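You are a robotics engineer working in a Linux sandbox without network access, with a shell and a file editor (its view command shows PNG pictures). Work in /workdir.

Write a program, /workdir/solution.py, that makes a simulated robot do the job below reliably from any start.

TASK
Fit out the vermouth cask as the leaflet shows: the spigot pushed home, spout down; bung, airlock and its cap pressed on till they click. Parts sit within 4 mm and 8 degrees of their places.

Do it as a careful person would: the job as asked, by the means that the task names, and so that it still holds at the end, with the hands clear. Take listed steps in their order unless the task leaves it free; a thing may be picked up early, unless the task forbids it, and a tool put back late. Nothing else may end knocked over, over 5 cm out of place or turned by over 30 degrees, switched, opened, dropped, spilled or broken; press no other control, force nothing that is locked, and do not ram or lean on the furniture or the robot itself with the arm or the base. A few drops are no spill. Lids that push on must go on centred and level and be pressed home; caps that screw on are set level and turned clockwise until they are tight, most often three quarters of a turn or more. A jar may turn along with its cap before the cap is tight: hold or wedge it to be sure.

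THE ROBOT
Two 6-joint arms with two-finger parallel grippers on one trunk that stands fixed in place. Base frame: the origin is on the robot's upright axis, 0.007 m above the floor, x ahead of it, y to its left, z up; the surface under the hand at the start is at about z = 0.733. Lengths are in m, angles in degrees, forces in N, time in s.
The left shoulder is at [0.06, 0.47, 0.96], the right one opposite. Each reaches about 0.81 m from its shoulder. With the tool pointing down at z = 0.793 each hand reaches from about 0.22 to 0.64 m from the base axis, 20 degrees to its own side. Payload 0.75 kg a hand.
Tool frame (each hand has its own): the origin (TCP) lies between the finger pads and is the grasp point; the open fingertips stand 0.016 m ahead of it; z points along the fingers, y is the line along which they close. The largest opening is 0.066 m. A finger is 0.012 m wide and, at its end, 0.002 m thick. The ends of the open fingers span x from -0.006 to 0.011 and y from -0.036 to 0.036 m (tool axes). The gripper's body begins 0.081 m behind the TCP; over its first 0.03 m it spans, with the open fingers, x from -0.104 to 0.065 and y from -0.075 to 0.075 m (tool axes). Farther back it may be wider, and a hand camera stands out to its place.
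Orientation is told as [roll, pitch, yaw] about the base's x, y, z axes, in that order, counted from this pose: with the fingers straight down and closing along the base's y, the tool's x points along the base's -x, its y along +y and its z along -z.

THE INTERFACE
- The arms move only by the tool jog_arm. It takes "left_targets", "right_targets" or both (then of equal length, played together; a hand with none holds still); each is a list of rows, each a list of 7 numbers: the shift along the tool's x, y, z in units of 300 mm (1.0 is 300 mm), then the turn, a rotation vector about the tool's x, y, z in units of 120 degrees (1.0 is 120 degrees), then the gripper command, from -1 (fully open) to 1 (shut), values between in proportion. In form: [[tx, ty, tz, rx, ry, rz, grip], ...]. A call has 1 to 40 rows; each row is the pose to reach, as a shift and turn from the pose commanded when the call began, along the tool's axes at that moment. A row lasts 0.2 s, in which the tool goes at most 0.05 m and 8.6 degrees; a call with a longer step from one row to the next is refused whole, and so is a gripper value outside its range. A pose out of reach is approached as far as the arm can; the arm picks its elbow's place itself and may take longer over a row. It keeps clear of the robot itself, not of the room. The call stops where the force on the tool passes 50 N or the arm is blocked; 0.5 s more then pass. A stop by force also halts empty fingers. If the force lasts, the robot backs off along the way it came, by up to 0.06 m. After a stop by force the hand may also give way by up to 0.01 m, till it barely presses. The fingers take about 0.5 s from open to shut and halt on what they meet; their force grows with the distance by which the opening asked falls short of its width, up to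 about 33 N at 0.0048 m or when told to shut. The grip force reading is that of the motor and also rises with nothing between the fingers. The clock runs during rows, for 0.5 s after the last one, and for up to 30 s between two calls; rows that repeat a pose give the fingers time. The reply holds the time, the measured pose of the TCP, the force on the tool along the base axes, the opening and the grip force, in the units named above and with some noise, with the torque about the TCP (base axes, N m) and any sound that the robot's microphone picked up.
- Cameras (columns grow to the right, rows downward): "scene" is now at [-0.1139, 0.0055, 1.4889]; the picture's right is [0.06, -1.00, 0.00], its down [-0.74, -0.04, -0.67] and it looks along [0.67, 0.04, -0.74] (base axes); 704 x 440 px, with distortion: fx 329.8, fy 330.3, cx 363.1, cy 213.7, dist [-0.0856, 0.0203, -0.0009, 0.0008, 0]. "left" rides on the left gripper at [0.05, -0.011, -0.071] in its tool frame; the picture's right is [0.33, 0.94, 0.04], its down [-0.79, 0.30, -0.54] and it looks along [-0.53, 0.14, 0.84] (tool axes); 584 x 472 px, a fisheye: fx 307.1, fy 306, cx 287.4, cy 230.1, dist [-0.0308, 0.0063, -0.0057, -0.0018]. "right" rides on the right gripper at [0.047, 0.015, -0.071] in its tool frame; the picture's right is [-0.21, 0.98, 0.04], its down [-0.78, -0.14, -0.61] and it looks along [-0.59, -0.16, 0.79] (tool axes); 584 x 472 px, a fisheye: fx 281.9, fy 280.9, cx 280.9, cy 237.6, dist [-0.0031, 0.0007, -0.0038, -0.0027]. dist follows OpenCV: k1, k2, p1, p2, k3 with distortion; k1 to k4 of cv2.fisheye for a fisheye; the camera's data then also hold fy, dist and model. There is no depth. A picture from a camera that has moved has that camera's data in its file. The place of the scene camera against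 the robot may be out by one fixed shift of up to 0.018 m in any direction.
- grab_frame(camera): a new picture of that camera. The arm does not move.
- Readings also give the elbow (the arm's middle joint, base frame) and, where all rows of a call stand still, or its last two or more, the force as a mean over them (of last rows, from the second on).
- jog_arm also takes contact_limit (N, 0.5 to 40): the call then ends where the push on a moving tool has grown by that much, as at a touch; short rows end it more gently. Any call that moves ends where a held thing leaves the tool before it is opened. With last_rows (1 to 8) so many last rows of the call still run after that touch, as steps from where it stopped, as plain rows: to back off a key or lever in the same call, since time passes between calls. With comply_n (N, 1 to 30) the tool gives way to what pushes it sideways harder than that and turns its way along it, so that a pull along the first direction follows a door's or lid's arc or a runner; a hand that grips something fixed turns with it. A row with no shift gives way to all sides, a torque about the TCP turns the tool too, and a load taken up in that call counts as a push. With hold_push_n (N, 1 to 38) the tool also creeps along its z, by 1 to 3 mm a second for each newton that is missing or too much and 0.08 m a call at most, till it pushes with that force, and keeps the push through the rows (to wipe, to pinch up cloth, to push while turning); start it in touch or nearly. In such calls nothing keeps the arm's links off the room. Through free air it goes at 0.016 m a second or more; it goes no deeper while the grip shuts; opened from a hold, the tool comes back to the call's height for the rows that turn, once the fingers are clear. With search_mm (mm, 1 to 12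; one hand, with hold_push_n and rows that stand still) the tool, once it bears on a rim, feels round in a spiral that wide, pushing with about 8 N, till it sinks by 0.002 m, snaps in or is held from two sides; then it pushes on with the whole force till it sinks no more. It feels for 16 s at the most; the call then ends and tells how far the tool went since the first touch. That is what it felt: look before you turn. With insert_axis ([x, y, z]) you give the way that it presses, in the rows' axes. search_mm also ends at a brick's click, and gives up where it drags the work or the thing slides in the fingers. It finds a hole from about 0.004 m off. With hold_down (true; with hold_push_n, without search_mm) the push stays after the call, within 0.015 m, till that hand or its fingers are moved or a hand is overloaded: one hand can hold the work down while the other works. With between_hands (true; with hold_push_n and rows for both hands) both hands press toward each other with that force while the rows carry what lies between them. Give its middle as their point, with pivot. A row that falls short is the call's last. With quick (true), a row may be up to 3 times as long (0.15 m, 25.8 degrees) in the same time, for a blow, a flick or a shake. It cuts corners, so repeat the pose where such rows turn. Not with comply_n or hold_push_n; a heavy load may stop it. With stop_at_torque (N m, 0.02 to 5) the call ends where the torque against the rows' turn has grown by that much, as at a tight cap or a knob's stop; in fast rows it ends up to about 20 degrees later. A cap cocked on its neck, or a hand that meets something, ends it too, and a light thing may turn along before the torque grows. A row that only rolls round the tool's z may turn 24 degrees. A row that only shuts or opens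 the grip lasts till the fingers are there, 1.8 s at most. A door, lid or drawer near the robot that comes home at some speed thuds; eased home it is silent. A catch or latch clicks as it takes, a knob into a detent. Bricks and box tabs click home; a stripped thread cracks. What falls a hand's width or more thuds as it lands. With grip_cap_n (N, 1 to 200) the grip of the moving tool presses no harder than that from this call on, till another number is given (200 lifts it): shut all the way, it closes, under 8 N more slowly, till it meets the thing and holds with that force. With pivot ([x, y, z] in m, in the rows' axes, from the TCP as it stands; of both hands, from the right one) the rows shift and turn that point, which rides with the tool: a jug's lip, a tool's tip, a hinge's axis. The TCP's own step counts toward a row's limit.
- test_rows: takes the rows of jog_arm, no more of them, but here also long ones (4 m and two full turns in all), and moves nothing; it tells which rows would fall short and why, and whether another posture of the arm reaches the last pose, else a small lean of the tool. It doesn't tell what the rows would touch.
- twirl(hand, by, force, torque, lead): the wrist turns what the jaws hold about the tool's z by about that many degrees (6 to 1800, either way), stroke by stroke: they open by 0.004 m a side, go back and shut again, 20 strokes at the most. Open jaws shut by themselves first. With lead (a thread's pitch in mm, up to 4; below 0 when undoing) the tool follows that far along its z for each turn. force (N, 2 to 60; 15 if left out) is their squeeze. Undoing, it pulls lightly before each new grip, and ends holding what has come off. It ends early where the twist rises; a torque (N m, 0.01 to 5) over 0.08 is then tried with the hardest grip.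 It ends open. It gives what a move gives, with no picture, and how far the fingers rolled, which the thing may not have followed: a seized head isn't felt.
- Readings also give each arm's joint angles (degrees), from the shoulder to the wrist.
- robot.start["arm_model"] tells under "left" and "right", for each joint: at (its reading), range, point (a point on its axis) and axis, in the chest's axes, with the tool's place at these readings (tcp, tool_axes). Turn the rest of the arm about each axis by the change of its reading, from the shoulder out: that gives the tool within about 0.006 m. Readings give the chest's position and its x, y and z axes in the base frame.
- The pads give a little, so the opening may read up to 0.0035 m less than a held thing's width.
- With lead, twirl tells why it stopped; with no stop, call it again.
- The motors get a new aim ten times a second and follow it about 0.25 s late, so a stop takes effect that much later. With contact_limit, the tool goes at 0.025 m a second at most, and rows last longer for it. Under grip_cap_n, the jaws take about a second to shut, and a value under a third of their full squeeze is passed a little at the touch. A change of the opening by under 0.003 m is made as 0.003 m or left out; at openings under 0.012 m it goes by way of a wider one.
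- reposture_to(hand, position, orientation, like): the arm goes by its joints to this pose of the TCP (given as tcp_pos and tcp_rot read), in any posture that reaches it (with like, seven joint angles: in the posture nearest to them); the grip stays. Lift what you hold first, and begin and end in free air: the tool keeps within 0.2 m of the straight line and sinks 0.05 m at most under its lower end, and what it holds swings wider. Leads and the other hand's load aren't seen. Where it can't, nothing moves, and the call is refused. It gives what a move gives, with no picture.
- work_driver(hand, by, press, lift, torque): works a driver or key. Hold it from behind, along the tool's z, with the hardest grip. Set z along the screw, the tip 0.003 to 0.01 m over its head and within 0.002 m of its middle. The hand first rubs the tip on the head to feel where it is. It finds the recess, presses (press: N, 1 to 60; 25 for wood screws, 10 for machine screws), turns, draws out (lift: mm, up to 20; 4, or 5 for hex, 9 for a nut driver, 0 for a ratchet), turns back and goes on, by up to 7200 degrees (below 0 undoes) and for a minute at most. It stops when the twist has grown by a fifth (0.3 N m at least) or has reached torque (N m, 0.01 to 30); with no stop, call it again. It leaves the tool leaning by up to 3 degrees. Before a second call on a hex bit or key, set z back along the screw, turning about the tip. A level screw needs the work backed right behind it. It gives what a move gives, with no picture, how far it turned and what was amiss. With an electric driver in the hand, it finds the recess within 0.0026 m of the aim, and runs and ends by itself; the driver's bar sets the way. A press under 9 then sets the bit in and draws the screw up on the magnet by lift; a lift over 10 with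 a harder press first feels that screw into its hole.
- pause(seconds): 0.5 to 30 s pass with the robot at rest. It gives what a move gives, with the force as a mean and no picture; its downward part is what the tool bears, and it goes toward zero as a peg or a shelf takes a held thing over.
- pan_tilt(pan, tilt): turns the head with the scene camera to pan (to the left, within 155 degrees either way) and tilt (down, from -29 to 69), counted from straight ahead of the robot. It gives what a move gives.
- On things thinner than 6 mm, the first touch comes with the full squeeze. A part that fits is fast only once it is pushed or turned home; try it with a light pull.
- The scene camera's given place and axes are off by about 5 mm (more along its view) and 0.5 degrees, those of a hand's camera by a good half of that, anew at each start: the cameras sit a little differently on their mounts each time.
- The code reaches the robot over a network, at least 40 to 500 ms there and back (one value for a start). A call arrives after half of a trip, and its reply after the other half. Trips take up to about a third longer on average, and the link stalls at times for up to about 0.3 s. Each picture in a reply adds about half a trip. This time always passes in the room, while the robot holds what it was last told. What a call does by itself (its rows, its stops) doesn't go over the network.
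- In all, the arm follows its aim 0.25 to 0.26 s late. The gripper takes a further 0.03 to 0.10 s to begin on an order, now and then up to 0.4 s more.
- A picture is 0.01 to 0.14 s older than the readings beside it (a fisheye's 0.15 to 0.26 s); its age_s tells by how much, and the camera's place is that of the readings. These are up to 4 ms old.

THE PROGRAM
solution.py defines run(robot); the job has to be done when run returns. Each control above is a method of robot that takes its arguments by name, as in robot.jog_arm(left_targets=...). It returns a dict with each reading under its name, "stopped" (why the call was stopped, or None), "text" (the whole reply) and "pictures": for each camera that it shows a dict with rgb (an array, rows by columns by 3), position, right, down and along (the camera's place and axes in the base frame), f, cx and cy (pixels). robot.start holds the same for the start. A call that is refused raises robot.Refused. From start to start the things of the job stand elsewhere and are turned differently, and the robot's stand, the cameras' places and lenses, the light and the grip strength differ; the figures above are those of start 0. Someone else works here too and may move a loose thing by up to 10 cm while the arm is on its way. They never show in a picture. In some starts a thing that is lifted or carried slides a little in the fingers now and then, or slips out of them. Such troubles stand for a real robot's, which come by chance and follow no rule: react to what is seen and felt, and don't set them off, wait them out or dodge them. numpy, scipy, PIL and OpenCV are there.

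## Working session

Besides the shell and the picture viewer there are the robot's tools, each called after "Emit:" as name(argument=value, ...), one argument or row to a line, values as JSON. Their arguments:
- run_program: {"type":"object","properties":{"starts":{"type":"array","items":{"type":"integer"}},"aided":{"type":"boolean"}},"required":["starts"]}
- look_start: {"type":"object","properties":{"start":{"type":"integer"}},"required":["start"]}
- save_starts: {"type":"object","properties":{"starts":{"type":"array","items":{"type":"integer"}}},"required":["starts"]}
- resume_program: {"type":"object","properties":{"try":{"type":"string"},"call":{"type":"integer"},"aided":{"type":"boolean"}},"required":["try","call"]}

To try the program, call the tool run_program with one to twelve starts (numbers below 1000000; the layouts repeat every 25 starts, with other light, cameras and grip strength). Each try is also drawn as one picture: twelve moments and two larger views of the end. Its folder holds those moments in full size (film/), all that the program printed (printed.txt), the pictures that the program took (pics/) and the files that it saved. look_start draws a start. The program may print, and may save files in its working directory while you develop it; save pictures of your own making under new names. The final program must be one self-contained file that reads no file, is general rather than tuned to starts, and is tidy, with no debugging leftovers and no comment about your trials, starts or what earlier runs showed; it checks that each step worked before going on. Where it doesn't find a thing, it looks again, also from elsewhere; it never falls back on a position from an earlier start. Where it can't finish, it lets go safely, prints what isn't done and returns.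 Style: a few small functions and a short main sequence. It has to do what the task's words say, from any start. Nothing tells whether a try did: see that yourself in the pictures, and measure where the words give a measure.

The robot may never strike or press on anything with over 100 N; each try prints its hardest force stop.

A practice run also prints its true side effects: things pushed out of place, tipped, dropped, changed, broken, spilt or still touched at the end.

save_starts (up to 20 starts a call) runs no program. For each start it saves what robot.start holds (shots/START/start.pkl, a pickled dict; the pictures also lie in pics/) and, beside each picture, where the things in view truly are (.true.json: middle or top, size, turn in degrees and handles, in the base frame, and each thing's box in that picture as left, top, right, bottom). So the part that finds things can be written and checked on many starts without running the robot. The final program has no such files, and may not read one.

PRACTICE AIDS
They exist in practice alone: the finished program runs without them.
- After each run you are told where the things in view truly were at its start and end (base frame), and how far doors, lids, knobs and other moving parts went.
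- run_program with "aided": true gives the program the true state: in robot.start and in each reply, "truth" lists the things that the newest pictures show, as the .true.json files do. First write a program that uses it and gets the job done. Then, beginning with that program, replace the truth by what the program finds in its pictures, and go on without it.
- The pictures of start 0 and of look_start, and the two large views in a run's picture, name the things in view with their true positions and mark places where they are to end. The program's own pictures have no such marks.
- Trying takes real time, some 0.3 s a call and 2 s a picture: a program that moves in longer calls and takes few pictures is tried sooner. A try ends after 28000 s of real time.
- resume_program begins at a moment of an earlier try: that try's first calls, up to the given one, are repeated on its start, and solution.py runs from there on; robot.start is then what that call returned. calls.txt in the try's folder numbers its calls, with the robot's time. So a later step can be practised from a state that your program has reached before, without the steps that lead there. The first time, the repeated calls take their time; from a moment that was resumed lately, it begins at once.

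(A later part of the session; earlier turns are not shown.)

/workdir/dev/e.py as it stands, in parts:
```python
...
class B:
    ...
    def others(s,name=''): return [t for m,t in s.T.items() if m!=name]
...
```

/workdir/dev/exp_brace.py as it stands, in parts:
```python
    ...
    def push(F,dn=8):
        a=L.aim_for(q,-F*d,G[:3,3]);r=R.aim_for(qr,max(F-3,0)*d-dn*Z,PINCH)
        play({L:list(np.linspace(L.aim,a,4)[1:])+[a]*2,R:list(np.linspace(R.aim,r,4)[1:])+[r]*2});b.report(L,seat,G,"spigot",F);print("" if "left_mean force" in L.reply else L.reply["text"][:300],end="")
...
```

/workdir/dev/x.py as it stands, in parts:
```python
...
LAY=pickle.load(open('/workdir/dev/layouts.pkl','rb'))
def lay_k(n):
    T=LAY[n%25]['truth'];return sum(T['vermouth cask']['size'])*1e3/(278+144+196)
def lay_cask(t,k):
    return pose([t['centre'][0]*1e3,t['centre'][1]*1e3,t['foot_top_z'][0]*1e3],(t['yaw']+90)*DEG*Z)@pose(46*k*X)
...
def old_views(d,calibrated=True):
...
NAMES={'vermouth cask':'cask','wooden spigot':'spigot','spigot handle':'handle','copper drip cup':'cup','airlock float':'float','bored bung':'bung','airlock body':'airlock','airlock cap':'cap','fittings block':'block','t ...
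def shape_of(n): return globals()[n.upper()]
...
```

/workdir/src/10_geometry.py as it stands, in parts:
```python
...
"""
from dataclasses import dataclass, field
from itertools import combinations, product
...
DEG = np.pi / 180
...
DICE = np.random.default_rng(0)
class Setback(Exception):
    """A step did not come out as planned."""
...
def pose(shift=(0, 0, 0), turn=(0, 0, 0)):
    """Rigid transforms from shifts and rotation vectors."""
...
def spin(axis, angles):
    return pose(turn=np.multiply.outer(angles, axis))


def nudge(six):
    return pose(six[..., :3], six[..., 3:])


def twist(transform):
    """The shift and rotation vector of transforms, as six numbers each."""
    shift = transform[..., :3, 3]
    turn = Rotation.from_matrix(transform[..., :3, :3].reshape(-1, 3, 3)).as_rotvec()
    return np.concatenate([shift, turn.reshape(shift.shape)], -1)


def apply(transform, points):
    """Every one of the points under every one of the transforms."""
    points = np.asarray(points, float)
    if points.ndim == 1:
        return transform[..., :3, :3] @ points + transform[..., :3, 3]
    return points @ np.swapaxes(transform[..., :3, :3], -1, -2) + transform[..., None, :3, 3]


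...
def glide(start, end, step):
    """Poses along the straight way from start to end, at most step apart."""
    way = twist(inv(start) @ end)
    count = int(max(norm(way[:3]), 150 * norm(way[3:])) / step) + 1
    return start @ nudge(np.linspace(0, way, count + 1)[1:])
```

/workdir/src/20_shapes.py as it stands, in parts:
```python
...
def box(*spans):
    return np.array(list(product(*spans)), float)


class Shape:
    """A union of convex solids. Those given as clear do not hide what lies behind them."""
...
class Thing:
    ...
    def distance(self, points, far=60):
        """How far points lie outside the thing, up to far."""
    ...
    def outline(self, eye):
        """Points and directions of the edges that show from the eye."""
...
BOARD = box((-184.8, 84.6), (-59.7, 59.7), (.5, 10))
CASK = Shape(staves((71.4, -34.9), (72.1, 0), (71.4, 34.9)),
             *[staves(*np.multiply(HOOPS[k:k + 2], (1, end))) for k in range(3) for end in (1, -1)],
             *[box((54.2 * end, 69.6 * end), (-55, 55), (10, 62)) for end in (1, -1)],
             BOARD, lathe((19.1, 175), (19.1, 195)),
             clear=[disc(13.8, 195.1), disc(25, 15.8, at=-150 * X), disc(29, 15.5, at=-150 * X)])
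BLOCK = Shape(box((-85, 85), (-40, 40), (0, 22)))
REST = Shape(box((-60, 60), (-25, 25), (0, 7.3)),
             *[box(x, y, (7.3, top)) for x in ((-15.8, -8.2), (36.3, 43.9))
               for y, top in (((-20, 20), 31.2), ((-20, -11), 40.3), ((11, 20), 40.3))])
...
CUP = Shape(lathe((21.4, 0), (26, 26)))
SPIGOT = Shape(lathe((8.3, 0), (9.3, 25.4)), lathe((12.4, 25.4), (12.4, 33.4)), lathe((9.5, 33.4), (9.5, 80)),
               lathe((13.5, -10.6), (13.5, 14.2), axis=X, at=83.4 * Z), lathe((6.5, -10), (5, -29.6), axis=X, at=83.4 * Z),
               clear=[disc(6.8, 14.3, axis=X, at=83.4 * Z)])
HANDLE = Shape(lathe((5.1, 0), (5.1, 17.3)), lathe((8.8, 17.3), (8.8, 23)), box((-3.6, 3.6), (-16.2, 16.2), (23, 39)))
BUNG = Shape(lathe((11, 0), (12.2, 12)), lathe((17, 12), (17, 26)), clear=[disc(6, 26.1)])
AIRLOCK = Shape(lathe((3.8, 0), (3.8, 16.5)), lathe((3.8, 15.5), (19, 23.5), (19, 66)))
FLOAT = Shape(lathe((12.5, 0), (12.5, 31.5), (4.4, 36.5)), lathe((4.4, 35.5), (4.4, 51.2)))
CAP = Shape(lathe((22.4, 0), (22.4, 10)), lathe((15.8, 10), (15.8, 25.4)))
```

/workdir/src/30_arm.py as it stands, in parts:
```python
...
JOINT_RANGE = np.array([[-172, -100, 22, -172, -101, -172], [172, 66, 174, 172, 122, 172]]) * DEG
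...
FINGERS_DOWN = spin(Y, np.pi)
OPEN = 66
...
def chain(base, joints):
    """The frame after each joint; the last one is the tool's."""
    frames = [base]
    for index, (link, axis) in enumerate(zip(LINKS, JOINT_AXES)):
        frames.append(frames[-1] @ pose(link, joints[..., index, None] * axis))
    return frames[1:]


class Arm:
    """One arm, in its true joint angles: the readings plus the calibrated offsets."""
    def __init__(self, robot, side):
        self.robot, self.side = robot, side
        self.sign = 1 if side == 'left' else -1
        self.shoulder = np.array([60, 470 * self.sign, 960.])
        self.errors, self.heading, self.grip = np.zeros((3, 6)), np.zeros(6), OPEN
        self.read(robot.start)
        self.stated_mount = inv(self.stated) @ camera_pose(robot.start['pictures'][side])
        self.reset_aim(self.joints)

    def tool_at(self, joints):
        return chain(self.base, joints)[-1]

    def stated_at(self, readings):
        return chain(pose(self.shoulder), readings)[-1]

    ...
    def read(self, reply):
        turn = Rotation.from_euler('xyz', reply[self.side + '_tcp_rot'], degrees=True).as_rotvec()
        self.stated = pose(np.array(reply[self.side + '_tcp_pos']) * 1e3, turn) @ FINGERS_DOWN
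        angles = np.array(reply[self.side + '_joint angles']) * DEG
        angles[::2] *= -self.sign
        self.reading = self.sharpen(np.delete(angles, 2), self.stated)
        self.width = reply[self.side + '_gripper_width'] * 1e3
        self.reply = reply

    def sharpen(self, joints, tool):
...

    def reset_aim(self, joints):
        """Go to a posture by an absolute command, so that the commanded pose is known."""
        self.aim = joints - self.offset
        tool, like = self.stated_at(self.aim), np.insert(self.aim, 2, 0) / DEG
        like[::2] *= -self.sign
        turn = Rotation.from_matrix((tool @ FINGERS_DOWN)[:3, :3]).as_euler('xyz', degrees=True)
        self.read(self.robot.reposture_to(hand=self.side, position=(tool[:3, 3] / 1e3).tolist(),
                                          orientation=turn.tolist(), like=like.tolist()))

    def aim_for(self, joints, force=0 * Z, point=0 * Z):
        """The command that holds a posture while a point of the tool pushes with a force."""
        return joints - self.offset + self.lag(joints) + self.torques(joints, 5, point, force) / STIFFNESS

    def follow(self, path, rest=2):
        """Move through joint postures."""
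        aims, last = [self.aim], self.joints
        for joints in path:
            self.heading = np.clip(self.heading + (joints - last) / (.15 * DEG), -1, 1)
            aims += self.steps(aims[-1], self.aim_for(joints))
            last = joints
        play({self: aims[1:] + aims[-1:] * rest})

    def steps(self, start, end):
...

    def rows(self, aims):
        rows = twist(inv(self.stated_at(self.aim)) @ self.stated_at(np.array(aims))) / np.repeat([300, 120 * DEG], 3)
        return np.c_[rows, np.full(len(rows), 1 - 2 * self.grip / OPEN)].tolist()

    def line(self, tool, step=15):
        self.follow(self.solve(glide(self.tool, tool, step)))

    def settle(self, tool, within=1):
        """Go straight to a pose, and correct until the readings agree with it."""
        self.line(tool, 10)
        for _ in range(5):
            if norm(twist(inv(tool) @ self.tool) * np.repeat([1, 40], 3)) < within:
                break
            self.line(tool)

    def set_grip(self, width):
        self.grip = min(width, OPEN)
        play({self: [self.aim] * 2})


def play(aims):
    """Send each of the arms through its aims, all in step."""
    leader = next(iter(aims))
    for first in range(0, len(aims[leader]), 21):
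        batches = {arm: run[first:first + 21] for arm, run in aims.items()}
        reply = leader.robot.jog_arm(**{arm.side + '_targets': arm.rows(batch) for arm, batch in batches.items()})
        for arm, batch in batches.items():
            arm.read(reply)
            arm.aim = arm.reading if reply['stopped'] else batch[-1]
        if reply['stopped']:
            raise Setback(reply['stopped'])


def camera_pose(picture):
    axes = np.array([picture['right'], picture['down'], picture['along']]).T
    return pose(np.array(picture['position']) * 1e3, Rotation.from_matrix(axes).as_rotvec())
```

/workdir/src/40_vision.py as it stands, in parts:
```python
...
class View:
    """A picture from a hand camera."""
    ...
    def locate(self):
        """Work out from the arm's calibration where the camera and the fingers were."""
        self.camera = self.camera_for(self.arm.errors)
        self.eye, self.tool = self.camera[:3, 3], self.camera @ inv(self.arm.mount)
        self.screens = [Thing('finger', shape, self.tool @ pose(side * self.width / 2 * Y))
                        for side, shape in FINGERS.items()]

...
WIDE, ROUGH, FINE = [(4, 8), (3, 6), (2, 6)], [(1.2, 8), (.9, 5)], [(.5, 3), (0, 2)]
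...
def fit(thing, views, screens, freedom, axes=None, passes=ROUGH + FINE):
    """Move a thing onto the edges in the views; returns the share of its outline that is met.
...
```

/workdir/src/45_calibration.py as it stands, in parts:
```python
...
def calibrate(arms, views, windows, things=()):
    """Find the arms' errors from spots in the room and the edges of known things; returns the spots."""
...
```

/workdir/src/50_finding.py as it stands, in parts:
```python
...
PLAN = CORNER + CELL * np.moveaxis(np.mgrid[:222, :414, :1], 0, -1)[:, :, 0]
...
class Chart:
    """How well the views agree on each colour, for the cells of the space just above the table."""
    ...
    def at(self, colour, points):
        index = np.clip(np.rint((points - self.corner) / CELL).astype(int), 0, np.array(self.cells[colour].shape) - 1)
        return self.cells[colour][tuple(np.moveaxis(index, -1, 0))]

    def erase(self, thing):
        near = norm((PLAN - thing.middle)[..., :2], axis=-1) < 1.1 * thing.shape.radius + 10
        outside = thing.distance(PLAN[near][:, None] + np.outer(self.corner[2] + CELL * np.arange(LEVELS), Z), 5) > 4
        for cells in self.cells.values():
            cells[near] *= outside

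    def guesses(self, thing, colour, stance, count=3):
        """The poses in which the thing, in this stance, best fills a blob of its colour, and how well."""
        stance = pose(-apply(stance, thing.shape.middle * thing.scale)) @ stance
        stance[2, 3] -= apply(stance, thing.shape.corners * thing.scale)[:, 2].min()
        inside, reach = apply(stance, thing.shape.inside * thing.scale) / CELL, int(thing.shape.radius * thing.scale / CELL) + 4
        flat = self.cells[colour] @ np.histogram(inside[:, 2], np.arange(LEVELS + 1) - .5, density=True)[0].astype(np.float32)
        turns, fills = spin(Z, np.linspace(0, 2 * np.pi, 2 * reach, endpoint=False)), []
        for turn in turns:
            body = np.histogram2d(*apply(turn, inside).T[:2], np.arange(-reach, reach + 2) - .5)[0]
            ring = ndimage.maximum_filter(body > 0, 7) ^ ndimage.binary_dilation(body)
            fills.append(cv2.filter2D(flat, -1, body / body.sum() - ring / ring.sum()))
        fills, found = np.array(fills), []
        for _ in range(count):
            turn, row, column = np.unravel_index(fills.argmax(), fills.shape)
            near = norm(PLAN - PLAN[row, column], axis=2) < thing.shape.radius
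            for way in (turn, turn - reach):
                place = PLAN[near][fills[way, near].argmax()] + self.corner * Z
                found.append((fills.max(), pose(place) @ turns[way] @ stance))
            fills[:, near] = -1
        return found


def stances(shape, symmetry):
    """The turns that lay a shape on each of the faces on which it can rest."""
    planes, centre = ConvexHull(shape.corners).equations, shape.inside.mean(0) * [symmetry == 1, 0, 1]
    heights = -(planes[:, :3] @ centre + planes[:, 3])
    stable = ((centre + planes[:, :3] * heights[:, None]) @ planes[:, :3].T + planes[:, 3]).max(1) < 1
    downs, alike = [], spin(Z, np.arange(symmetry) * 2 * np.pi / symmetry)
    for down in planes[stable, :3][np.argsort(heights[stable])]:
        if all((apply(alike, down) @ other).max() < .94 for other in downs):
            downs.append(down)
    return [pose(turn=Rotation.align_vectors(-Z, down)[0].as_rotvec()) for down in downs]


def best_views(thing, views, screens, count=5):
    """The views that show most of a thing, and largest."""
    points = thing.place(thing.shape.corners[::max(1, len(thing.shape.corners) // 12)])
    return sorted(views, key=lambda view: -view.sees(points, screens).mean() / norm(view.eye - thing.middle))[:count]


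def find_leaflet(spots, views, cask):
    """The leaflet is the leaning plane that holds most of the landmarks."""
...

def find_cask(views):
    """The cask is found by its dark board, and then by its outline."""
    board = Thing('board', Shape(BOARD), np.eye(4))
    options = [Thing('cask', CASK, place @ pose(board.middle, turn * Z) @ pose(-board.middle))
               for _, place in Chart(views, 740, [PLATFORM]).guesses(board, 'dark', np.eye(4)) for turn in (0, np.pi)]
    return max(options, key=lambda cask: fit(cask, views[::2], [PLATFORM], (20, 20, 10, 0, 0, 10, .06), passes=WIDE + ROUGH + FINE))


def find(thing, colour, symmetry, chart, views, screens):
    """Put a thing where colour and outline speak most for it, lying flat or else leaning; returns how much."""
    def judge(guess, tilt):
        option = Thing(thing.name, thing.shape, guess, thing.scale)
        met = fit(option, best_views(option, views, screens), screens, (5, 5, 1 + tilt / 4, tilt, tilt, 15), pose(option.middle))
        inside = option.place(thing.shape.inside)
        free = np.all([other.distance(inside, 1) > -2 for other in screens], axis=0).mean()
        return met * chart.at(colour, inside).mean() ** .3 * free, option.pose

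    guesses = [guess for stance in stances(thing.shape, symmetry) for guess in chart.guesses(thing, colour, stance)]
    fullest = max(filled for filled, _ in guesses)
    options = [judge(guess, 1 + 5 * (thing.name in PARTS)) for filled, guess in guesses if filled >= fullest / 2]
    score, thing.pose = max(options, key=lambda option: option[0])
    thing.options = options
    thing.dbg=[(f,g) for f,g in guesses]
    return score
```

```bash
cd /workdir; cat > src/25_parts.py <<'E'
ROUND = 360


@dataclass
class Part:
    """What a part looks like, how it is held, and where and how it is fitted to its host."""
    shape: Shape
    colour: str
    host: str
    seat: np.ndarray        # its pose in the host's frame
    depth: float            # how far it goes in, along its own -z
    holds: list             # places along its axis where it may be pinched, with its thickness there
    symmetry: int = ROUND   # how many turns about its axis look alike
    snaps: bool = False
    stands: bool = True


PARTS = {  # in the leaflet's order
    'cup': Part(CUP, 'red', 'cask', pose((-150, 0, 10)), 6, [(18, 51)]),
    'spigot': Part(SPIGOT, 'wood', 'cask', pose((-67.2, 0, 79.6), -90 * DEG * Y), 25.5, [(50, 19), (58, 19)], 1, stands=False),
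    'handle': Part(HANDLE, 'dark', 'spigot', pose((-3.1, 0, 83.4), 90 * DEG * Y), 17.5, [(31, 7.2), (31, 32.4)], 2),
    'bung': Part(BUNG, 'red', 'cask', pose(184.5 * Z), 10.5, [(20, 34), (22.5, 34)], snaps=True),
    'airlock': Part(AIRLOCK, 'clear', 'bung', pose(9.6 * Z), 16.5, [(38, 38), (52, 38)], snaps=True, stands=False),
    'float': Part(FLOAT, 'yellow', 'airlock', pose(25.5 * Z), 41, [(49, 9), (24, 25)]),
    'cap': Part(CAP, 'blue', 'airlock', pose(59 * Z), 7, [(19, 31.6), (22, 31.6)], snaps=True),
}


def nearest_alike(place, thing):
    """Of the poses in which a part at this place looks the same, the one nearest to its own."""
    turn, step = inv(place) @ thing.pose, 2 * np.pi / PARTS[thing.name].symmetry
    return place @ spin(Z, step * round(np.arctan2(turn[1, 0] - turn[0, 1], turn[0, 0] + turn[1, 1]) / step))


E
python - <<'E'
s=open('src/40_vision.py').read()
s=s.rstrip('\n')+'''


def search(thing, views, screens, freedom, axes=None, tries=10):
    """Fit a thing from its expected pose and from others around that, and keep the best."""
    axes = pose(thing.middle) if axes is None else axes
    doubt, options = np.multiply(freedom, [1, 1, 1, DEG, DEG, DEG]) + 1e-7, []
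    for index in range(tries):
        option = replace(thing, pose=axes @ nudge(DICE.normal(0, doubt) * (index > 1)) @ inv(axes) @ thing.pose)
        met = fit(option, views, screens, freedom, axes, ROUGH + FINE if index else FINE * 2)
        if thing.name in PARTS and PARTS[thing.name].symmetry == ROUND:
            option.pose = nearest_alike(option.pose, thing)
        surprise = norm(twist(inv(axes) @ option.pose @ inv(thing.pose) @ axes) / (doubt + 1e-3))
        options.append((met - .015 * surprise, met, option.pose))
    _, met, thing.pose = max(options, key=lambda option: option[0])
    return met


'''
open('src/40_vision.py','w').write(s)
s=open('src/10_geometry.py').read()
s=s.replace("import dataclass, field","import dataclass, replace")
open('src/10_geometry.py','w').write(s)

s=open('src/50_finding.py').read()
a=s.index("        stance = pose(-apply(stance");b=s.index("        inside, reach =")
s=s[:a]+s[b:]
a=s.index("def stances");b=s.index("def best_views")
s=s[:a]+'''def stances(thing, symmetry, slack=.01):
    """Poses that lay a thing over the origin, on each of the faces on which it can rest."""
    corners = (thing.shape.corners - thing.shape.inside.mean(0) * [symmetry == 1, 0, 1]) * thing.scale
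    normals, offsets = np.hsplit(ConvexHull(corners).equations, [3])
    stable = (normals @ (-normals * offsets).T + offsets).max(0) < slack
    found, alike = [], spin(Z, np.arange(symmetry) * 2 * np.pi / symmetry)
    for down in normals[stable][np.argsort(-offsets[stable, 0])]:
        if all((apply(alike, -down) @ other[2, :3]).max() < .94 for other in found):
            turn = pose(turn=Rotation.align_vectors([-Z, X], [down, X], [1, 1e-3])[0].as_rotvec())
            laid = apply(turn, thing.shape.corners * thing.scale)
            found.append(pose(-laid.min(0) - np.ptp(laid, axis=0) * [.5, .5, 0]) @ turn)
    return found


'''+s[b:]
a=s.index("def find_cask")
s=s[:a]+'''def find_cask(views):
    """The cask is found by its dark board, and then by its outline."""
    board = Thing('board', Shape(BOARD), np.eye(4))
    guesses = Chart(views, 740, [PLATFORM]).guesses(board, 'dark', pose(-board.middle * X))
    options = [Thing('cask', CASK, guess) for _, guess in guesses]
    scores = [fit(cask, views, [PLATFORM], (20, 20, 10, 0, 0, 10, .06), passes=WIDE + ROUGH + FINE) for cask in options]
    if max(scores) < .5:
        raise Setback('the cask was not found')
    return options[np.argmax(scores)]


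def find(thing, colour, symmetry, chart, views, screens):
    """Put a thing where colour and outline speak most for it; returns the share of its outline that is met."""
    guesses = [guess for stance in stances(thing, symmetry, 1) for guess in chart.guesses(thing, colour, stance)]
    fullest, tilt = max(filled for filled, _ in guesses), 6 * (thing.name in PARTS)

    def likelihood(option):
        met = fit(option, best_views(option, views, screens), screens, (5, 5, 2.5, tilt, tilt, 15), pose(option.middle))
        inside = option.place(thing.shape.inside)
        free = np.all([other.distance(inside, 1) > -2 for other in screens], axis=0).mean()
        return met * free * chart.at(colour, inside).mean() ** .3

    thing.pose = max((replace(thing, pose=guess) for filled, guess in guesses if filled >= fullest / 2), key=likelihood).pose
    return search(thing, best_views(thing, views, screens), screens, (3, 3, 2, tilt, tilt, 6))


'''
open('src/50_finding.py','w').write(s)

s=open('src/30_arm.py').read()
s=s.replace('''np.zeros(6), OPEN
        self.read(robot.start)
        self.stated_mount = inv(self.stated) @ camera_pose(robot.start['pictures'][side])
        self.reset_aim(self.joints)
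''','''np.zeros(6), OPEN
        self.load, self.grasp, self.snaps_heard = None, None, 0
        self.read(robot.start)
        self.stated_mount = inv(self.stated) @ camera_pose(robot.start['pictures'][side])
        self.reset_aim()
''')
s=s.replace('''        self.reply = reply
''','''        self.snaps_heard += any(line.startswith('heard') and ('snap' in line or 'click' in line)
                                for line in reply['text'].splitlines())
        if self.load:
            self.load.pose = self.tool @ self.grasp
''')
s=s.replace('''    def reset_aim(self, joints):
        """Go to a posture by an absolute command, so that the commanded pose is known."""
        self.aim = joints - self.offset
''','''    def reset_aim(self):
        """Hold the present posture by an absolute command, so that the commanded pose is known."""
        self.heading = np.zeros(6)
        self.aim = self.aim_for(self.joints)
''')
s=s.replace('''    def follow(self, path, rest=2):''','''    def follow(self, path):''')
s=s.replace('''        play({self: aims[1:] + aims[-1:] * rest})
''','''        self.play(aims[1:])
        if norm((self.tool - self.tool_at(last))[:3, 3]) > 25:
            raise Setback(f'the {self.side} arm fell short')
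''')
a=s.index("    def rows(self");b=s.index("    def line(self")
s=s[:a]+'''    def play(self, aims):
        """Send the arm through these aims, and let it come to rest."""
        aims = np.array(aims + aims[-1:] * 2)
        for batch in np.array_split(aims, len(aims) // 22 + 1):
            rows = twist(inv(self.stated_at(self.aim)) @ self.stated_at(batch)) / np.repeat([300, 120 * DEG], 3)
            rows = np.c_[rows, np.full(len(rows), 1 - 2 * self.grip / OPEN)]
            reply = self.robot.jog_arm(**{self.side + '_targets': rows.tolist()})
            self.read(reply)
            self.aim = self.reading if reply['stopped'] else batch[-1]
            if reply['stopped']:
                raise Setback(reply['stopped'])

'''+s[b:]
s=s.replace('''        play({self: [self.aim] * 2})
''','''        self.play([self.aim])

    def look(self):
        return View(self, self.robot.grab_frame(camera=self.side)['pictures'][self.side])
''')
a=s.index("def play(aims)");b=s.index("def camera_pose")
s=s[:a]+s[b:]
open('src/30_arm.py','w').write(s)
E
cat > src/60_planning.py <<'E'
# ---------------------------------------------------------------------------- planning

FINGER_BALLS = np.concatenate([np.linspace(tip, base, 9) for tip, base in [
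    ((-.5, 1, 15.5, 1), (-17, 10, -33, 7)), ((6, 1, 15.5, 1), (21, 10, -33, 7)), ((2.5, 1, 15.5, 1), (2, 17, -35, 13))]]
    + [box((-9, 14), [16], (-45, -62), [15])])
HAND_BALLS = np.r_[FINGER_BALLS, FINGER_BALLS * [1, -1, 1, 1], box((-10, 8), range(-57, 58, 19), [-86], [22]),
                   box((-85, -58, -30), (-8, 8), [-112], [23]), box([0], [0], (-130, -165, -200), [40])]
JAW_TRAVEL = np.outer(np.sign(HAND_BALLS[:, 1]) * (HAND_BALLS[:, 2] > -70), Y / 2)
FOREARM_BALLS = box([0], [0], range(0, 300, 45), [45])
AZIMUTHS, PITCHES = np.arange(0, 360, 15) * DEG, np.arange(-130, 131, 10) * DEG
BACK_OFF, LIFT, PLAY = 45, 35, 16
PINCH = np.array([2.7, 0, 10.5])


def hand_balls(widths):
    return HAND_BALLS[:, :3] + np.multiply.outer(np.minimum(widths, OPEN), JAW_TRAVEL)


def clearance(arm, joints, widths, things, load=np.zeros((0, 3))):
    """For each posture, the least gap between the things and the hand, its camera, its load or the forearm."""
    frames = chain(arm.base, joints)
    centres = np.concatenate([apply(frames[5], hand_balls(widths)), apply(frames[5], [apply(arm.mount, -7 * Z), *load]),
                              apply(frames[2], FOREARM_BALLS[:, :3])], -2)
    radii = np.r_[HAND_BALLS[:, 3], 16, np.zeros(len(load)), FOREARM_BALLS[:, 3]]
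    return np.min([(thing.distance(centres, 70) - radii).min(-1) for thing in things], axis=0)


def rate(arm, tools, widths, things):
    """Cost and postures of short runs of tool poses (stations x runs), with the jaws' widths."""
    options = arm.postures(np.array(tools))
    margins = np.minimum(options - JOINT_RANGE[0], JOINT_RANGE[1] - options)
    strain = np.exp(-np.abs(margins) / (8 * DEG)).sum(3) + 2 * np.exp(-(options[..., 4] / (14 * DEG)) ** 2)
    swing = np.abs(np.diff(options, axis=1)).max((1, 3), initial=0)
    costs = np.where((margins > 0).all((1, 3)) & (swing < 1), strain.max(1) + swing ** 2, np.inf)
    postures = np.where((costs[0] <= costs[1])[:, None], *options)
    costs = costs.min(0)
    for joints, width in zip(postures, np.broadcast_to(widths, postures.shape[:2])):
        fine = np.isfinite(costs)
        if fine.any():
            gaps = clearance(arm, joints[fine], width[fine], things)
            costs[fine] += np.where(gaps > .5, 3 / (np.abs(gaps) + .5), np.inf)
    return costs, postures


def route(arm, goal, things):
    """A clear way through joint space: straight if it can be, else bowed as little as needed."""
    start, share = arm.joints, np.linspace(0, 1, int(np.abs(goal - arm.joints).max() / (5 * DEG)) + 5)[:, None]
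    load = apply(arm.grasp, arm.load.shape.corners[::3] * arm.load.scale) if arm.load else []
    ends = clearance(arm, np.array([start, goal]), arm.width, things, load)
    for size in np.linspace(0, 1, 200) ** .5 * 30 * DEG:
        bow = size * DICE.normal([0, -1, -.5, 0, 0, 0], [.5, .6, 1, 1, 1, 1])
        path = start + (goal - start) * (1 - np.cos(np.pi * share)) / 2 + bow * np.sin(np.pi * share)
        dense = ndimage.zoom(path, (2.5, 1), order=1, mode='nearest')
        places = arm.tool_at(dense)[:, :3, 3]
        needed = np.minimum(18, (ends - 3 + .1 * norm(places[:, None] - places[[0, -1]], axis=2)).min(1))
        inside = (path > JOINT_RANGE[0] - 3 * DEG).all() and (path < JOINT_RANGE[1] + 3 * DEG).all()
        if inside and (clearance(arm, dense, arm.width, things, load) > needed).all():
            return path[1:]
    raise Setback(f'no clear way for the {arm.side} arm')


def grasps(thing):
    """Tool poses in a part's frame that pinch it across its axis, their widths, and which of them can be."""
    part = PARTS[thing.name]
    azimuths, holds, pitches = map(np.array, zip(*product(AZIMUTHS[::6 if part.symmetry == 2 else 1], part.holds, PITCHES)))
    heights, widths = holds.T * thing.scale
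    pinches = pose(np.outer(heights, Z)) @ spin(Z, azimuths) @ spin(Y, pitches) @ FINGERS_DOWN
    tools, pads = pinches @ pose(-PINCH), pinches @ pose(np.outer(widths, Y / 2))
    gaps = (thing.distance(apply(thing.pose @ tools, hand_balls(widths))) - HAND_BALLS[:, 3]).min(1)
    return tools, widths, (gaps > -.5) & (thing.distance((thing.pose @ pads)[:, :3, 3]) < 1.5)


@dataclass
class Stop:
    """Ways for one arm to hold a part at one place; indexing picks one of them."""
    arm: Arm
    place: np.ndarray
    cost: np.ndarray
    tool: np.ndarray        # in the part's frame
    width: np.ndarray
    backed_off: np.ndarray  # the posture with the open hand clear of the part
    lifted: np.ndarray      # the posture with the part clear of the place

    def __getitem__(self, index):
        return Stop(self.arm, self.place, *(ways[index] for ways in list(vars(self).values())[2:]))


def rate_stop(arm, thing, family, places, things, pressed=False):
    """Rate the grasps on a part that is taken or left at the first of the places, and moved by the others."""
    tools, widths, possible = family
    held = np.array(places)[:, None] @ tools
    tilt = np.arccos(np.clip(-held[..., 2, 2].max(0), -1, 1))
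    fine, postures = possible & (tilt < 95 * DEG), np.zeros((len(places) + 2, len(tools), 6))
    costs = np.where(fine, tilt ** 2 + np.maximum(0, -held[0, :, 2, 0]), np.inf)
    jaws = [widths[fine] + PLAY] * 2 + [widths[fine]] * len(places)
    extra, postures[:, fine] = rate(arm, [held[0, fine] @ pose(-BACK_OFF * Z), held[0, fine], *held[:, fine]], jaws, things)
    costs[fine] += extra + pressed * np.exp((60 - postures[1, fine, 2] / DEG) / 20)
    count = len(tools) // min(PARTS[thing.name].symmetry, len(AZIMUTHS))
    best = costs.reshape(-1, count).argmin(0) * count + np.arange(count)
    return Stop(arm, places[0], costs, tools, widths, postures[0], postures[-1])[best]


def plan_carry(scene, thing):
    """Start and end of the first leg on the easiest way to the seat, and whether that leg gets there.

    A part that is not round may go in askew, to be turned afterwards."""
    part, things, family, seat = PARTS[thing.name], scene.around(thing), grasps(thing), scene.seat(thing)
    nodes, tolls = [], []

    def add(place, way, toll, pressed=False):
        nodes.append([rate_stop(arm, thing, family, [place, pose(way) @ place], things, pressed) for arm in scene.arms])
        tolls.append(toll)

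    add(thing.pose, LIFT * Z, 0)
    rolls = [0] if part.symmetry == ROUND else np.arange(-90, 91, 15) * DEG
    for roll in rolls:
        add(seat @ spin(Z, roll), (part.depth + 15) * seat[:3, 2], 2 * bool(roll) + 2 * abs(roll), part.snaps)
    waiting = sorted(stances(thing, part.symmetry), key=lambda stance: round(abs(stance[2, 2] - part.stands)))
    while True:
        costs = np.array([np.r_[left.cost, right.cost] for left, right in nodes])
        legs = np.array([(costs + row).min(1) + tolls for row in costs])
        totals, previous = sparse.csgraph.dijkstra(legs, indices=0, return_predecessors=True)
        goal = end = 1 + totals[1:1 + len(rolls)].argmin()
        if totals[goal] < (14 if len(nodes) == 1 + len(rolls) else np.inf):
            break
        if not waiting:
            raise Setback(f'no hand can take the {thing.name} to its seat')
        stance = waiting.pop(0)
        yaws = [0] if part.symmetry == ROUND and abs(stance[2, 2]) > .99 else AZIMUTHS[::4]
        for spot, yaw in product(scene.free_spots(thing), yaws):
            add(pose(spot, yaw * Z) @ stance, LIFT * Z, 4)
    while previous[end]:
        end = previous[end]
    side, grasp = divmod((costs[0] + costs[end]).argmin(), costs.shape[1] // 2)
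    nodes[0][side].total = totals[goal]
    return nodes[0][side][grasp], nodes[end][side][grasp], end == goal


def plan_correction(scene, thing):
    """A grasp on a part that is in its seat but not home, and the pose to which it can be brought."""
    things, family = scene.around(thing), grasps(thing)
    way = glide(thing.pose, nearest_alike(scene.seat(thing), thing), 40)
    for count in range(len(way), 0, -1):
        places = [thing.pose, *way[:count]]
        stops = [rate_stop(arm, thing, family, places, things, PARTS[thing.name].snaps) for arm in scene.arms]
        costs = np.array([stop.cost + rate_stop(stop.arm, thing, family, places[::-1], things).cost for stop in stops])
        if costs.min() < (25 if count > 1 else np.inf):
            side, grasp = np.unravel_index(costs.argmin(), costs.shape)
            return stops[side][grasp], places[-1]
    raise Setback(f'no hand can set the {thing.name} right')


E
python - <<'E'
s=open('/workdir/src/20_shapes.py').read()
s=s.rstrip('\n')+'''
PLATFORM = Thing('platform', Shape(box((-300, 178), (-620, 620), (0, 838))), np.eye(4))
UNSEEN = Thing('unseen', Shape(box((180, 1e3), (-1e3, 1e3), (0, 980)), box((560, 1e3), (-1e3, 1e3), (0, 1040))), np.eye(4))
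TABLE = Shape(box((0, 1e3), (-1e3, 1e3), (-50, 0)))


'''
open('/workdir/src/20_shapes.py','w').write(s)
E
cat > src/70_scene.py <<'E'
# --------------------------------------------------------------------------- the scene

VIEWPOINTS = np.array([  # for the left hand: place, lean about x and y, and yaw; the right hand mirrors them
    (240, 300, 1060, 0, 15, -20), (220, 60, 1030, 0, 0, 0), (250, 120, 1050, -20, 15, 70), (420, 120, 1080, -10, 0, 50),
    (520, 260, 1080, 0, 0, -75), (500, 420, 1080, 15, -15, -150), (360, 500, 1080, -15, -25, -100),
    (280, 500, 1070, 25, 15, -10)])
PARKED = (260, 420, 1070, 0, 0, 0)
SOUGHT = {'block': (BLOCK, 'wood', 2), 'rest': (REST, 'dark', 2),
          **{name: (part.shape, part.colour, part.symmetry) for name, part in PARTS.items()}}
SEEN = .27


class Scene:
    """The arms, where everything is, and which parts are fitted."""

    def __init__(self, robot):
        self.arms = [Arm(robot, 'left'), Arm(robot, 'right')]
        self.things, self.fitted, self.snapped, self.table_top = {}, [], [], None

    def around(self, thing=None):
        return [PLATFORM] + [other for other in self.things.values() or [UNSEEN] if other is not thing]

    def seat(self, thing):
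        part = PARTS[thing.name]
        return self.things[part.host].pose @ pose(part.seat[:3, 3] * (thing.scale - 1)) @ part.seat

    def misfit(self, thing):
        """How far a part is from home: sideways, outward, in tilt and in roll."""
        off = twist(inv(nearest_alike(self.seat(thing), thing)) @ thing.pose)
        return np.array([norm(off[:2]), off[2], norm(off[3:5]), abs(off[5])])

    def in_seat(self, thing):
        return (np.abs(self.misfit(thing)) < [6, PARTS[thing.name].depth * thing.scale - 2, 15 * DEG, np.inf]).all()

    def free_spots(self, thing):
        """Roomy places on the table, spread over the area where things stood."""
        spots = PLAN[::5, ::5].reshape(-1, 3) + self.things['table'].pose[:3, 3]
        spots = spots[(spots[:, :2] @ self.table_top[:, :2].T + self.table_top[:, 2]).max(1) < -thing.shape.radius]
        room = np.min([other.distance(spots + height * Z, 100) for other in self.around(thing) if other.name != 'table'
                       for height in (5, 50)], axis=0)
        while room.max() > thing.shape.radius + 10:
            yield spots[room.argmax()]
            room[norm(spots - spots[room.argmax()], axis=1) < 70] = 0

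    def hover(self, arm, viewpoint):
        x, y, z, roll, pitch, yaw = viewpoint * np.tile([1, arm.sign], 3)
        tool = pose((x, y, z), (roll * DEG, pitch * DEG, 0)) @ spin(Z, yaw * DEG) @ FINGERS_DOWN
        if norm((tool - arm.tool)[:3, 3]) > 20:
            for posture in arm.postures(pose(np.outer(range(0, 100, 20), Z)) @ tool)[0]:
                if clearance(arm, posture[None], OPEN, self.around())[0] > 15:
                    return arm.follow(route(arm, posture, self.around()))

    def travel(self, arm, posture):
        self.hover(self.arms[arm is self.arms[0]], PARKED)
        arm.follow(route(arm, posture, self.around(arm.load)))

    def survey(self, scatter):
        """Pictures from all over the table; with scatter, from fresh places."""
        views = []
        for arm, other in (self.arms, self.arms[::-1]):
            self.hover(other, PARKED)
            for viewpoint in VIEWPOINTS:
                self.hover(arm, viewpoint + scatter * DICE.uniform(-1, 1, 6) * [15, 30, 0, 5, 5, 15])
                if arm.grip < OPEN:
                    arm.set_grip(OPEN)
                views.append(arm.look())
        return views

    def take_stock(self, scatter=True):
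        """Look over the table and find everything that is not fitted yet."""
        views = self.survey(scatter)
        if self.things:
            self.move_cask(find_cask(views).pose)
            self.watch_cask(views)
        else:
            self.get_bearings(views)
        cask = self.things['cask']
        known = [PLATFORM, cask, self.things['leaflet'], *self.fitted]
        chart = Chart(views, cask.pose[2, 3], known)
        for name, (shape, colour, symmetry) in SOUGHT.items():
            thing = self.things.get(name)
            if thing not in known:
                if not thing or search(thing, best_views(thing, views, known), known, (3, 3, 2, 3, 3, 10)) < 1.5 * SEEN:
                    thing = thing or Thing(name, shape, np.eye(4), cask.scale)
                    if find(thing, colour, symmetry, chart, views, known) < SEEN:
                        self.things.pop(name, None)
                        continue
                chart.erase(thing)
                known.append(thing)
                self.things[name] = thing
        if self.table_top is None:
            corners = np.concatenate([thing.place(thing.shape.corners) for thing in known[1:]])
            self.table_top = ConvexHull(corners[corners[:, 2] < cask.pose[2, 3] + 20, :2]).equations

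    def get_bearings(self, views):
        """Calibrate the arms, and find the cask, the table under it and the leaflet."""
        calibrate(self.arms, views, np.geomspace(.08, .006, 10))
        spots = calibrate(self.arms, views, np.geomspace(.01, .003, 6))
        cask = find_cask(views)
        leaflet = find_leaflet(spots, views, cask)
        calibrate(self.arms, views, np.geomspace(.006, .003, 4), [cask, leaflet])
        self.things = {'cask': cask, 'leaflet': leaflet, 'table': Thing('table', TABLE, pose(cask.pose[2, 3] * Z))}

    def move_cask(self, place):
        cask = self.things['cask']
        riders = [thing for thing in self.things.values() if thing.name in PARTS and PARTS[thing.name].host in self.things
                  and self.in_seat(thing)]
        for thing in (*riders, cask):
            thing.pose = place @ inv(cask.pose) @ thing.pose

    def watch_cask(self, views):
        cask = replace(self.things['cask'])
        if search(cask, views, self.around(), (3, 3, 1, .2, .2, 1), tries=3) < .45:
            raise Setback('the cask is not where it was')
        self.move_cask(cask.pose)

    def watch(self, view, thing):
        """Bring the pose of a part up to date, in the hand, in its seat or on the table."""
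        if thing is view.arm.load:
            freedom, axes = (4, .7, 4, 1.5, 8, 1.5), view.tool @ pose(PINCH)
        elif self.in_seat(thing):
            freedom, axes = (1, 1, 2, 1.5, 1.5, 10), thing.pose
        else:
            freedom, axes = (6, 6, 1, 1.5, 1.5, 8), None
        seen = replace(thing)
        if search(seen, [view], self.around(), freedom, axes, 16) < SEEN:
            raise Setback(f'the {thing.name} is not where it should be')
        thing.pose = seen.pose
        if thing is view.arm.load:
            view.arm.grasp = inv(view.arm.tool) @ thing.pose


E
cat > src/80_skills.py <<'E'
# ----------------------------------------------------------------------------- handling

def take(scene, thing, stop):
    """Look at a part from close by, and pinch it."""
    arm = stop.arm
    arm.set_grip(stop.width + PLAY)
    scene.travel(arm, stop.backed_off)
    scene.watch(arm.look(), thing)
    arm.line(thing.pose @ stop.tool @ pose(-25 * Z))
    arm.settle(thing.pose @ stop.tool)
    arm.set_grip(0)
    if not -5 < arm.width - stop.width < 4:
        arm.set_grip(stop.width + PLAY)
        raise Setback(f'the {arm.side} hand missed the {thing.name}')
    arm.load, arm.grasp = thing, inv(arm.tool) @ thing.pose


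def let_go(arm):
    arm.load = None
    arm.set_grip(arm.width + PLAY)
    arm.line(arm.tool @ pose(-BACK_OFF * Z), 8)


def hold_at(arm, place):
    """The tool pose that brings the arm's load to a place."""
    return nearest_alike(place, arm.load) @ inv(arm.grasp)


def set_down(scene, thing, stop):
    arm = stop.arm
    scene.travel(arm, stop.lifted)
    scene.watch(arm.look(), thing)
    arm.settle(hold_at(arm, pose(5 * Z) @ stop.place))
    arm.line(hold_at(arm, pose(-1 * Z) @ stop.place), 2)
    let_go(arm)
    scene.watch(arm.look(), thing)


def inspect(scene, arm, thing):
    view = arm.look()
    scene.watch_cask([view])
    if thing.name == 'handle':
        scene.watch(view, scene.things['spigot'])
    scene.watch(view, thing)


def insert(scene, thing, stop):
    """Line a held part up with its seat by sight, ease it in and take it home."""
    arm, mouth, roll = stop.arm, PARTS[thing.name].depth * thing.scale, inv(scene.seat(thing)) @ stop.place
    scene.travel(arm, stop.lifted)
    inspect(scene, arm, thing)
    for _ in range(4):
        arm.settle(hold_at(arm, scene.seat(thing) @ roll @ pose((mouth + 7) * Z)))
        inspect(scene, arm, thing)
        arm.settle(hold_at(arm, scene.seat(thing) @ roll @ pose((mouth + 3) * Z)), .7)
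        arm.line(hold_at(arm, scene.seat(thing) @ roll @ pose(max(mouth - 7, 1) * Z)), 2)
        inspect(scene, arm, thing)
        if scene.in_seat(thing):
            return push_home(scene, arm, scene.seat(thing) @ roll)
    raise Setback(f'the {thing.name} does not go in')


def push_home(scene, arm, place):
    """Slide the load to its place, press it on till it clicks if it is of that kind, and check it."""
    thing, heard = arm.load, arm.snaps_heard
    arm.line(hold_at(arm, place), 3)
    for force in range(10, 45, 6) if PARTS[thing.name].snaps else [2]:
        if arm.snaps_heard > heard or scene.misfit(thing)[1] < -5:
            break
        arm.push(-force * place[:3, 2], arm.grasp[:3, 3])
    if arm.snaps_heard > heard:
        scene.snapped.append(thing)
    arm.push(0 * Z)
    let_go(arm)
    inspect(scene, arm, thing)


def advance(scene, thing):
    """Take a part one move nearer to being fitted."""
    if scene.in_seat(thing):
        stop, place = plan_correction(scene, thing)
        take(scene, thing, stop)
        scene.watch(stop.arm.look(), thing)
        return push_home(scene, stop.arm, place)
    start, end, arrives = plan_carry(scene, thing)
    take(scene, thing, start)
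    start.arm.line(pose(LIFT * Z) @ start.arm.tool)
    (insert if arrives else set_down)(scene, thing, end)


def is_home(scene, thing):
    if PARTS[thing.name].snaps:
        return thing in scene.snapped
    return (np.abs(scene.misfit(thing)) < [2.8, 2, 5 * DEG, 3.5 * DEG]).all()


def install(scene, name):
    for _ in range(8):
        if is_home(scene, scene.things[name]):
            return scene.fitted.append(scene.things[name])
        advance(scene, scene.things[name])
    raise Setback(f'the {name} could not be fitted')


def run(robot):
    scene = Scene(robot)
    scene.take_stock(scatter=False)
    for name in PARTS:
        install(scene, name)
    for arm in scene.arms:
        scene.hover(arm, PARKED)
E
cd dev; cat >> x.py <<'E'
def lay_scene(n):
    st=pickle.load(open('/workdir/dev/stage2.pkl','rb'));s3=pickle.load(open('/workdir/dev/stage3.pkl','rb'));V=old_views(LAY[n]['dir'],False)[:16];S=Scene.__new__(Scene);S.arms=[V[0].arm,V[8].arm]
    V[0].arm.errors,V[8].arm.errors=s3[n][0]
    for v in V:v.locate();v.arm.load=None
    S.things={k:Thing(k,shape_of(k),*p) for k,p in s3[n][1].items()};S.table_top=s3[n][2];S.fitted=[];S.snapped=[];return S,V
E
cat > c7.py <<'E'
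from x import *
from multiprocessing import Pool
def job(n):
    L=LAY[n];V=old_views(L['dir'],False)[:16];S=Scene.__new__(Scene);S.arms=[V[0].arm,V[8].arm];S.things={};S.fitted=[];S.table_top=None;S.survey=lambda s:V;t0=time.time();S.take_stock()
    off=S.things['cask'].pose[:3,3]-lay_cask(L['truth']['vermouth cask'],lay_k(n))[:3,3];tr={NAMES[k]:t for k,t in L['truth'].items()};msg='%2d'%n
    for m in SOUGHT:
        t=S.things.get(m)
        if not t: msg+=' MISSING '+m;continue
        e=norm(t.middle-off-np.array(tr[m]['centre'])*1e3);tilt=np.arccos(t.pose[2,0 if m=='spigot' else 2]*.9999)/DEG
        msg+=' %s %2.0f'%(m[:3],100*fit(t,best_views(t,V,S.around(t)),S.around(),[0]*6,passes=FINE[1:]))+(' !!%.0f'%e if e>9 else '')+(' t%.0f/%.0f'%(tilt,tr[m]['tilt']) if abs(tilt-tr[m]['tilt'])>3 and m!='block' else '')
    print(msg,'%.0fs'%(time.time()-t0),flush=True);return n,([a.errors for a in S.arms],{t.name:(t.pose,t.scale) for t in S.things.values()},S.table_top)
R=dict(Pool(2).map(job,[int(a) for a in sys.argv[1:]] or sorted(LAY),1))
if len(R)>20: pickle.dump(R,open('stage3.pkl','wb'))
E
python c7.py 2>&1 | tail -30
```

```text
/workdir/src/50_finding.py:92: UserWarning: Optimal rotation is not uniquely or poorly defined for the given sets of vectors.
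  turn = pose(turn=Rotation.align_vectors([-Z, X], [down, X], [1, 1e-3])[0].as_rotvec())
/workdir/src/50_finding.py:92: UserWarning: Optimal rotation is not uniquely or poorly defined for the given sets of vectors.
  turn = pose(turn=Rotation.align_vectors([-Z, X], [down, X], [1, 1e-3])[0].as_rotvec())
 1 blo 76 res 66 cup 82 spi 56 han 74 bun 85 air 46 flo 73 cap 73 28s
 0 blo 78 res 67 cup 83 t4/0 spi 57 han 73 bun 82 air 40 flo 62 cap 74 28s
 2 blo 82 res 65 cup 78 spi 56 han 68 bun 82 air 37 flo 63 cap 76 30s
 3 blo 88 res 59 cup 75 spi 58 han 74 bun 85 air 41 flo 75 cap 74 32s
 5 blo 81 res 63 cup 85 t3/0 spi 49 han 67 bun 79 air 52 flo 65 cap 73 27s
 4 blo 78 res 58 cup 81 spi 49 t86/90 han 63 bun 83 air 42 flo 68 cap 70 t3/0 30s
 6 blo 88 res 69 cup 83 spi 58 han 72 bun 84 air 43 flo 75 cap 75 32s
 7 blo 88 res 65 cup 82 t4/0 spi 61 han 74 bun 86 air 46 flo 78 cap 80 t3/0 35s
 8 blo 86 res 66 cup 82 t3/0 spi 65 han 70 bun 79 air 43 flo 76 cap 75 32s
 9 blo 86 res 65 cup 78 spi 66 han 72 bun 84 air 45 flo 70 cap 76 33s
10 blo 88 res 58 cup 80 spi 48 han 72 bun 86 air 40 flo 74 cap 81 30s
11 blo 69 res 61 cup 82 t4/0 spi 54 t87/90 han 72 bun 80 air 40 flo 53 cap 77 t4/0 29s
12 blo 85 res 62 cup 85 spi 51 han 70 bun 83 air 41 flo 67 cap 74 t5/0 29s
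13 blo 76 res 67 cup 87 spi 59 t86/90 han 68 bun 85 air 33 flo 69 cap 77 28s
14 blo 73 res 64 cup 89 spi 53 han 67 bun 79 air 43 flo 65 cap 72 29s
15 blo 84 res 67 cup 84 t6/0 spi 54 han 66 bun 81 air 39 flo 69 cap 73 t4/0 30s
17 blo 89 res 71 cup 81 t5/0 spi 63 han 71 bun 85 air 41 flo 72 cap 74 31s
18 blo 87 res 66 cup 81 spi 51 han 71 bun 84 air 42 flo 80 cap 70 33s
19 blo 83 res 66 cup 81 t7/0 spi 53 t79/90 han 76 bun 84 air 48 flo 77 cap 78 t3/0 31s
20 blo 88 res 67 cup 80 t4/0 spi 57 han 70 bun 85 air 43 flo 74 cap 74 t3/0 34s
21 blo 65 res 70 cup 81 spi 58 han 64 bun 80 air 40 flo 65 cap 77 29s
22 blo 80 res 65 cup 85 spi 61 han 76 bun 82 air 48 flo 65 cap 79 32s
23 blo 77 res 64 cup 87 spi 47 han 72 bun 85 air 43 flo 62 cap 78 30s
24 blo 69 res 61 cup 80 spi 51 han 72 bun 82 air 48 flo 65 cap 79 t4/0 29s
```

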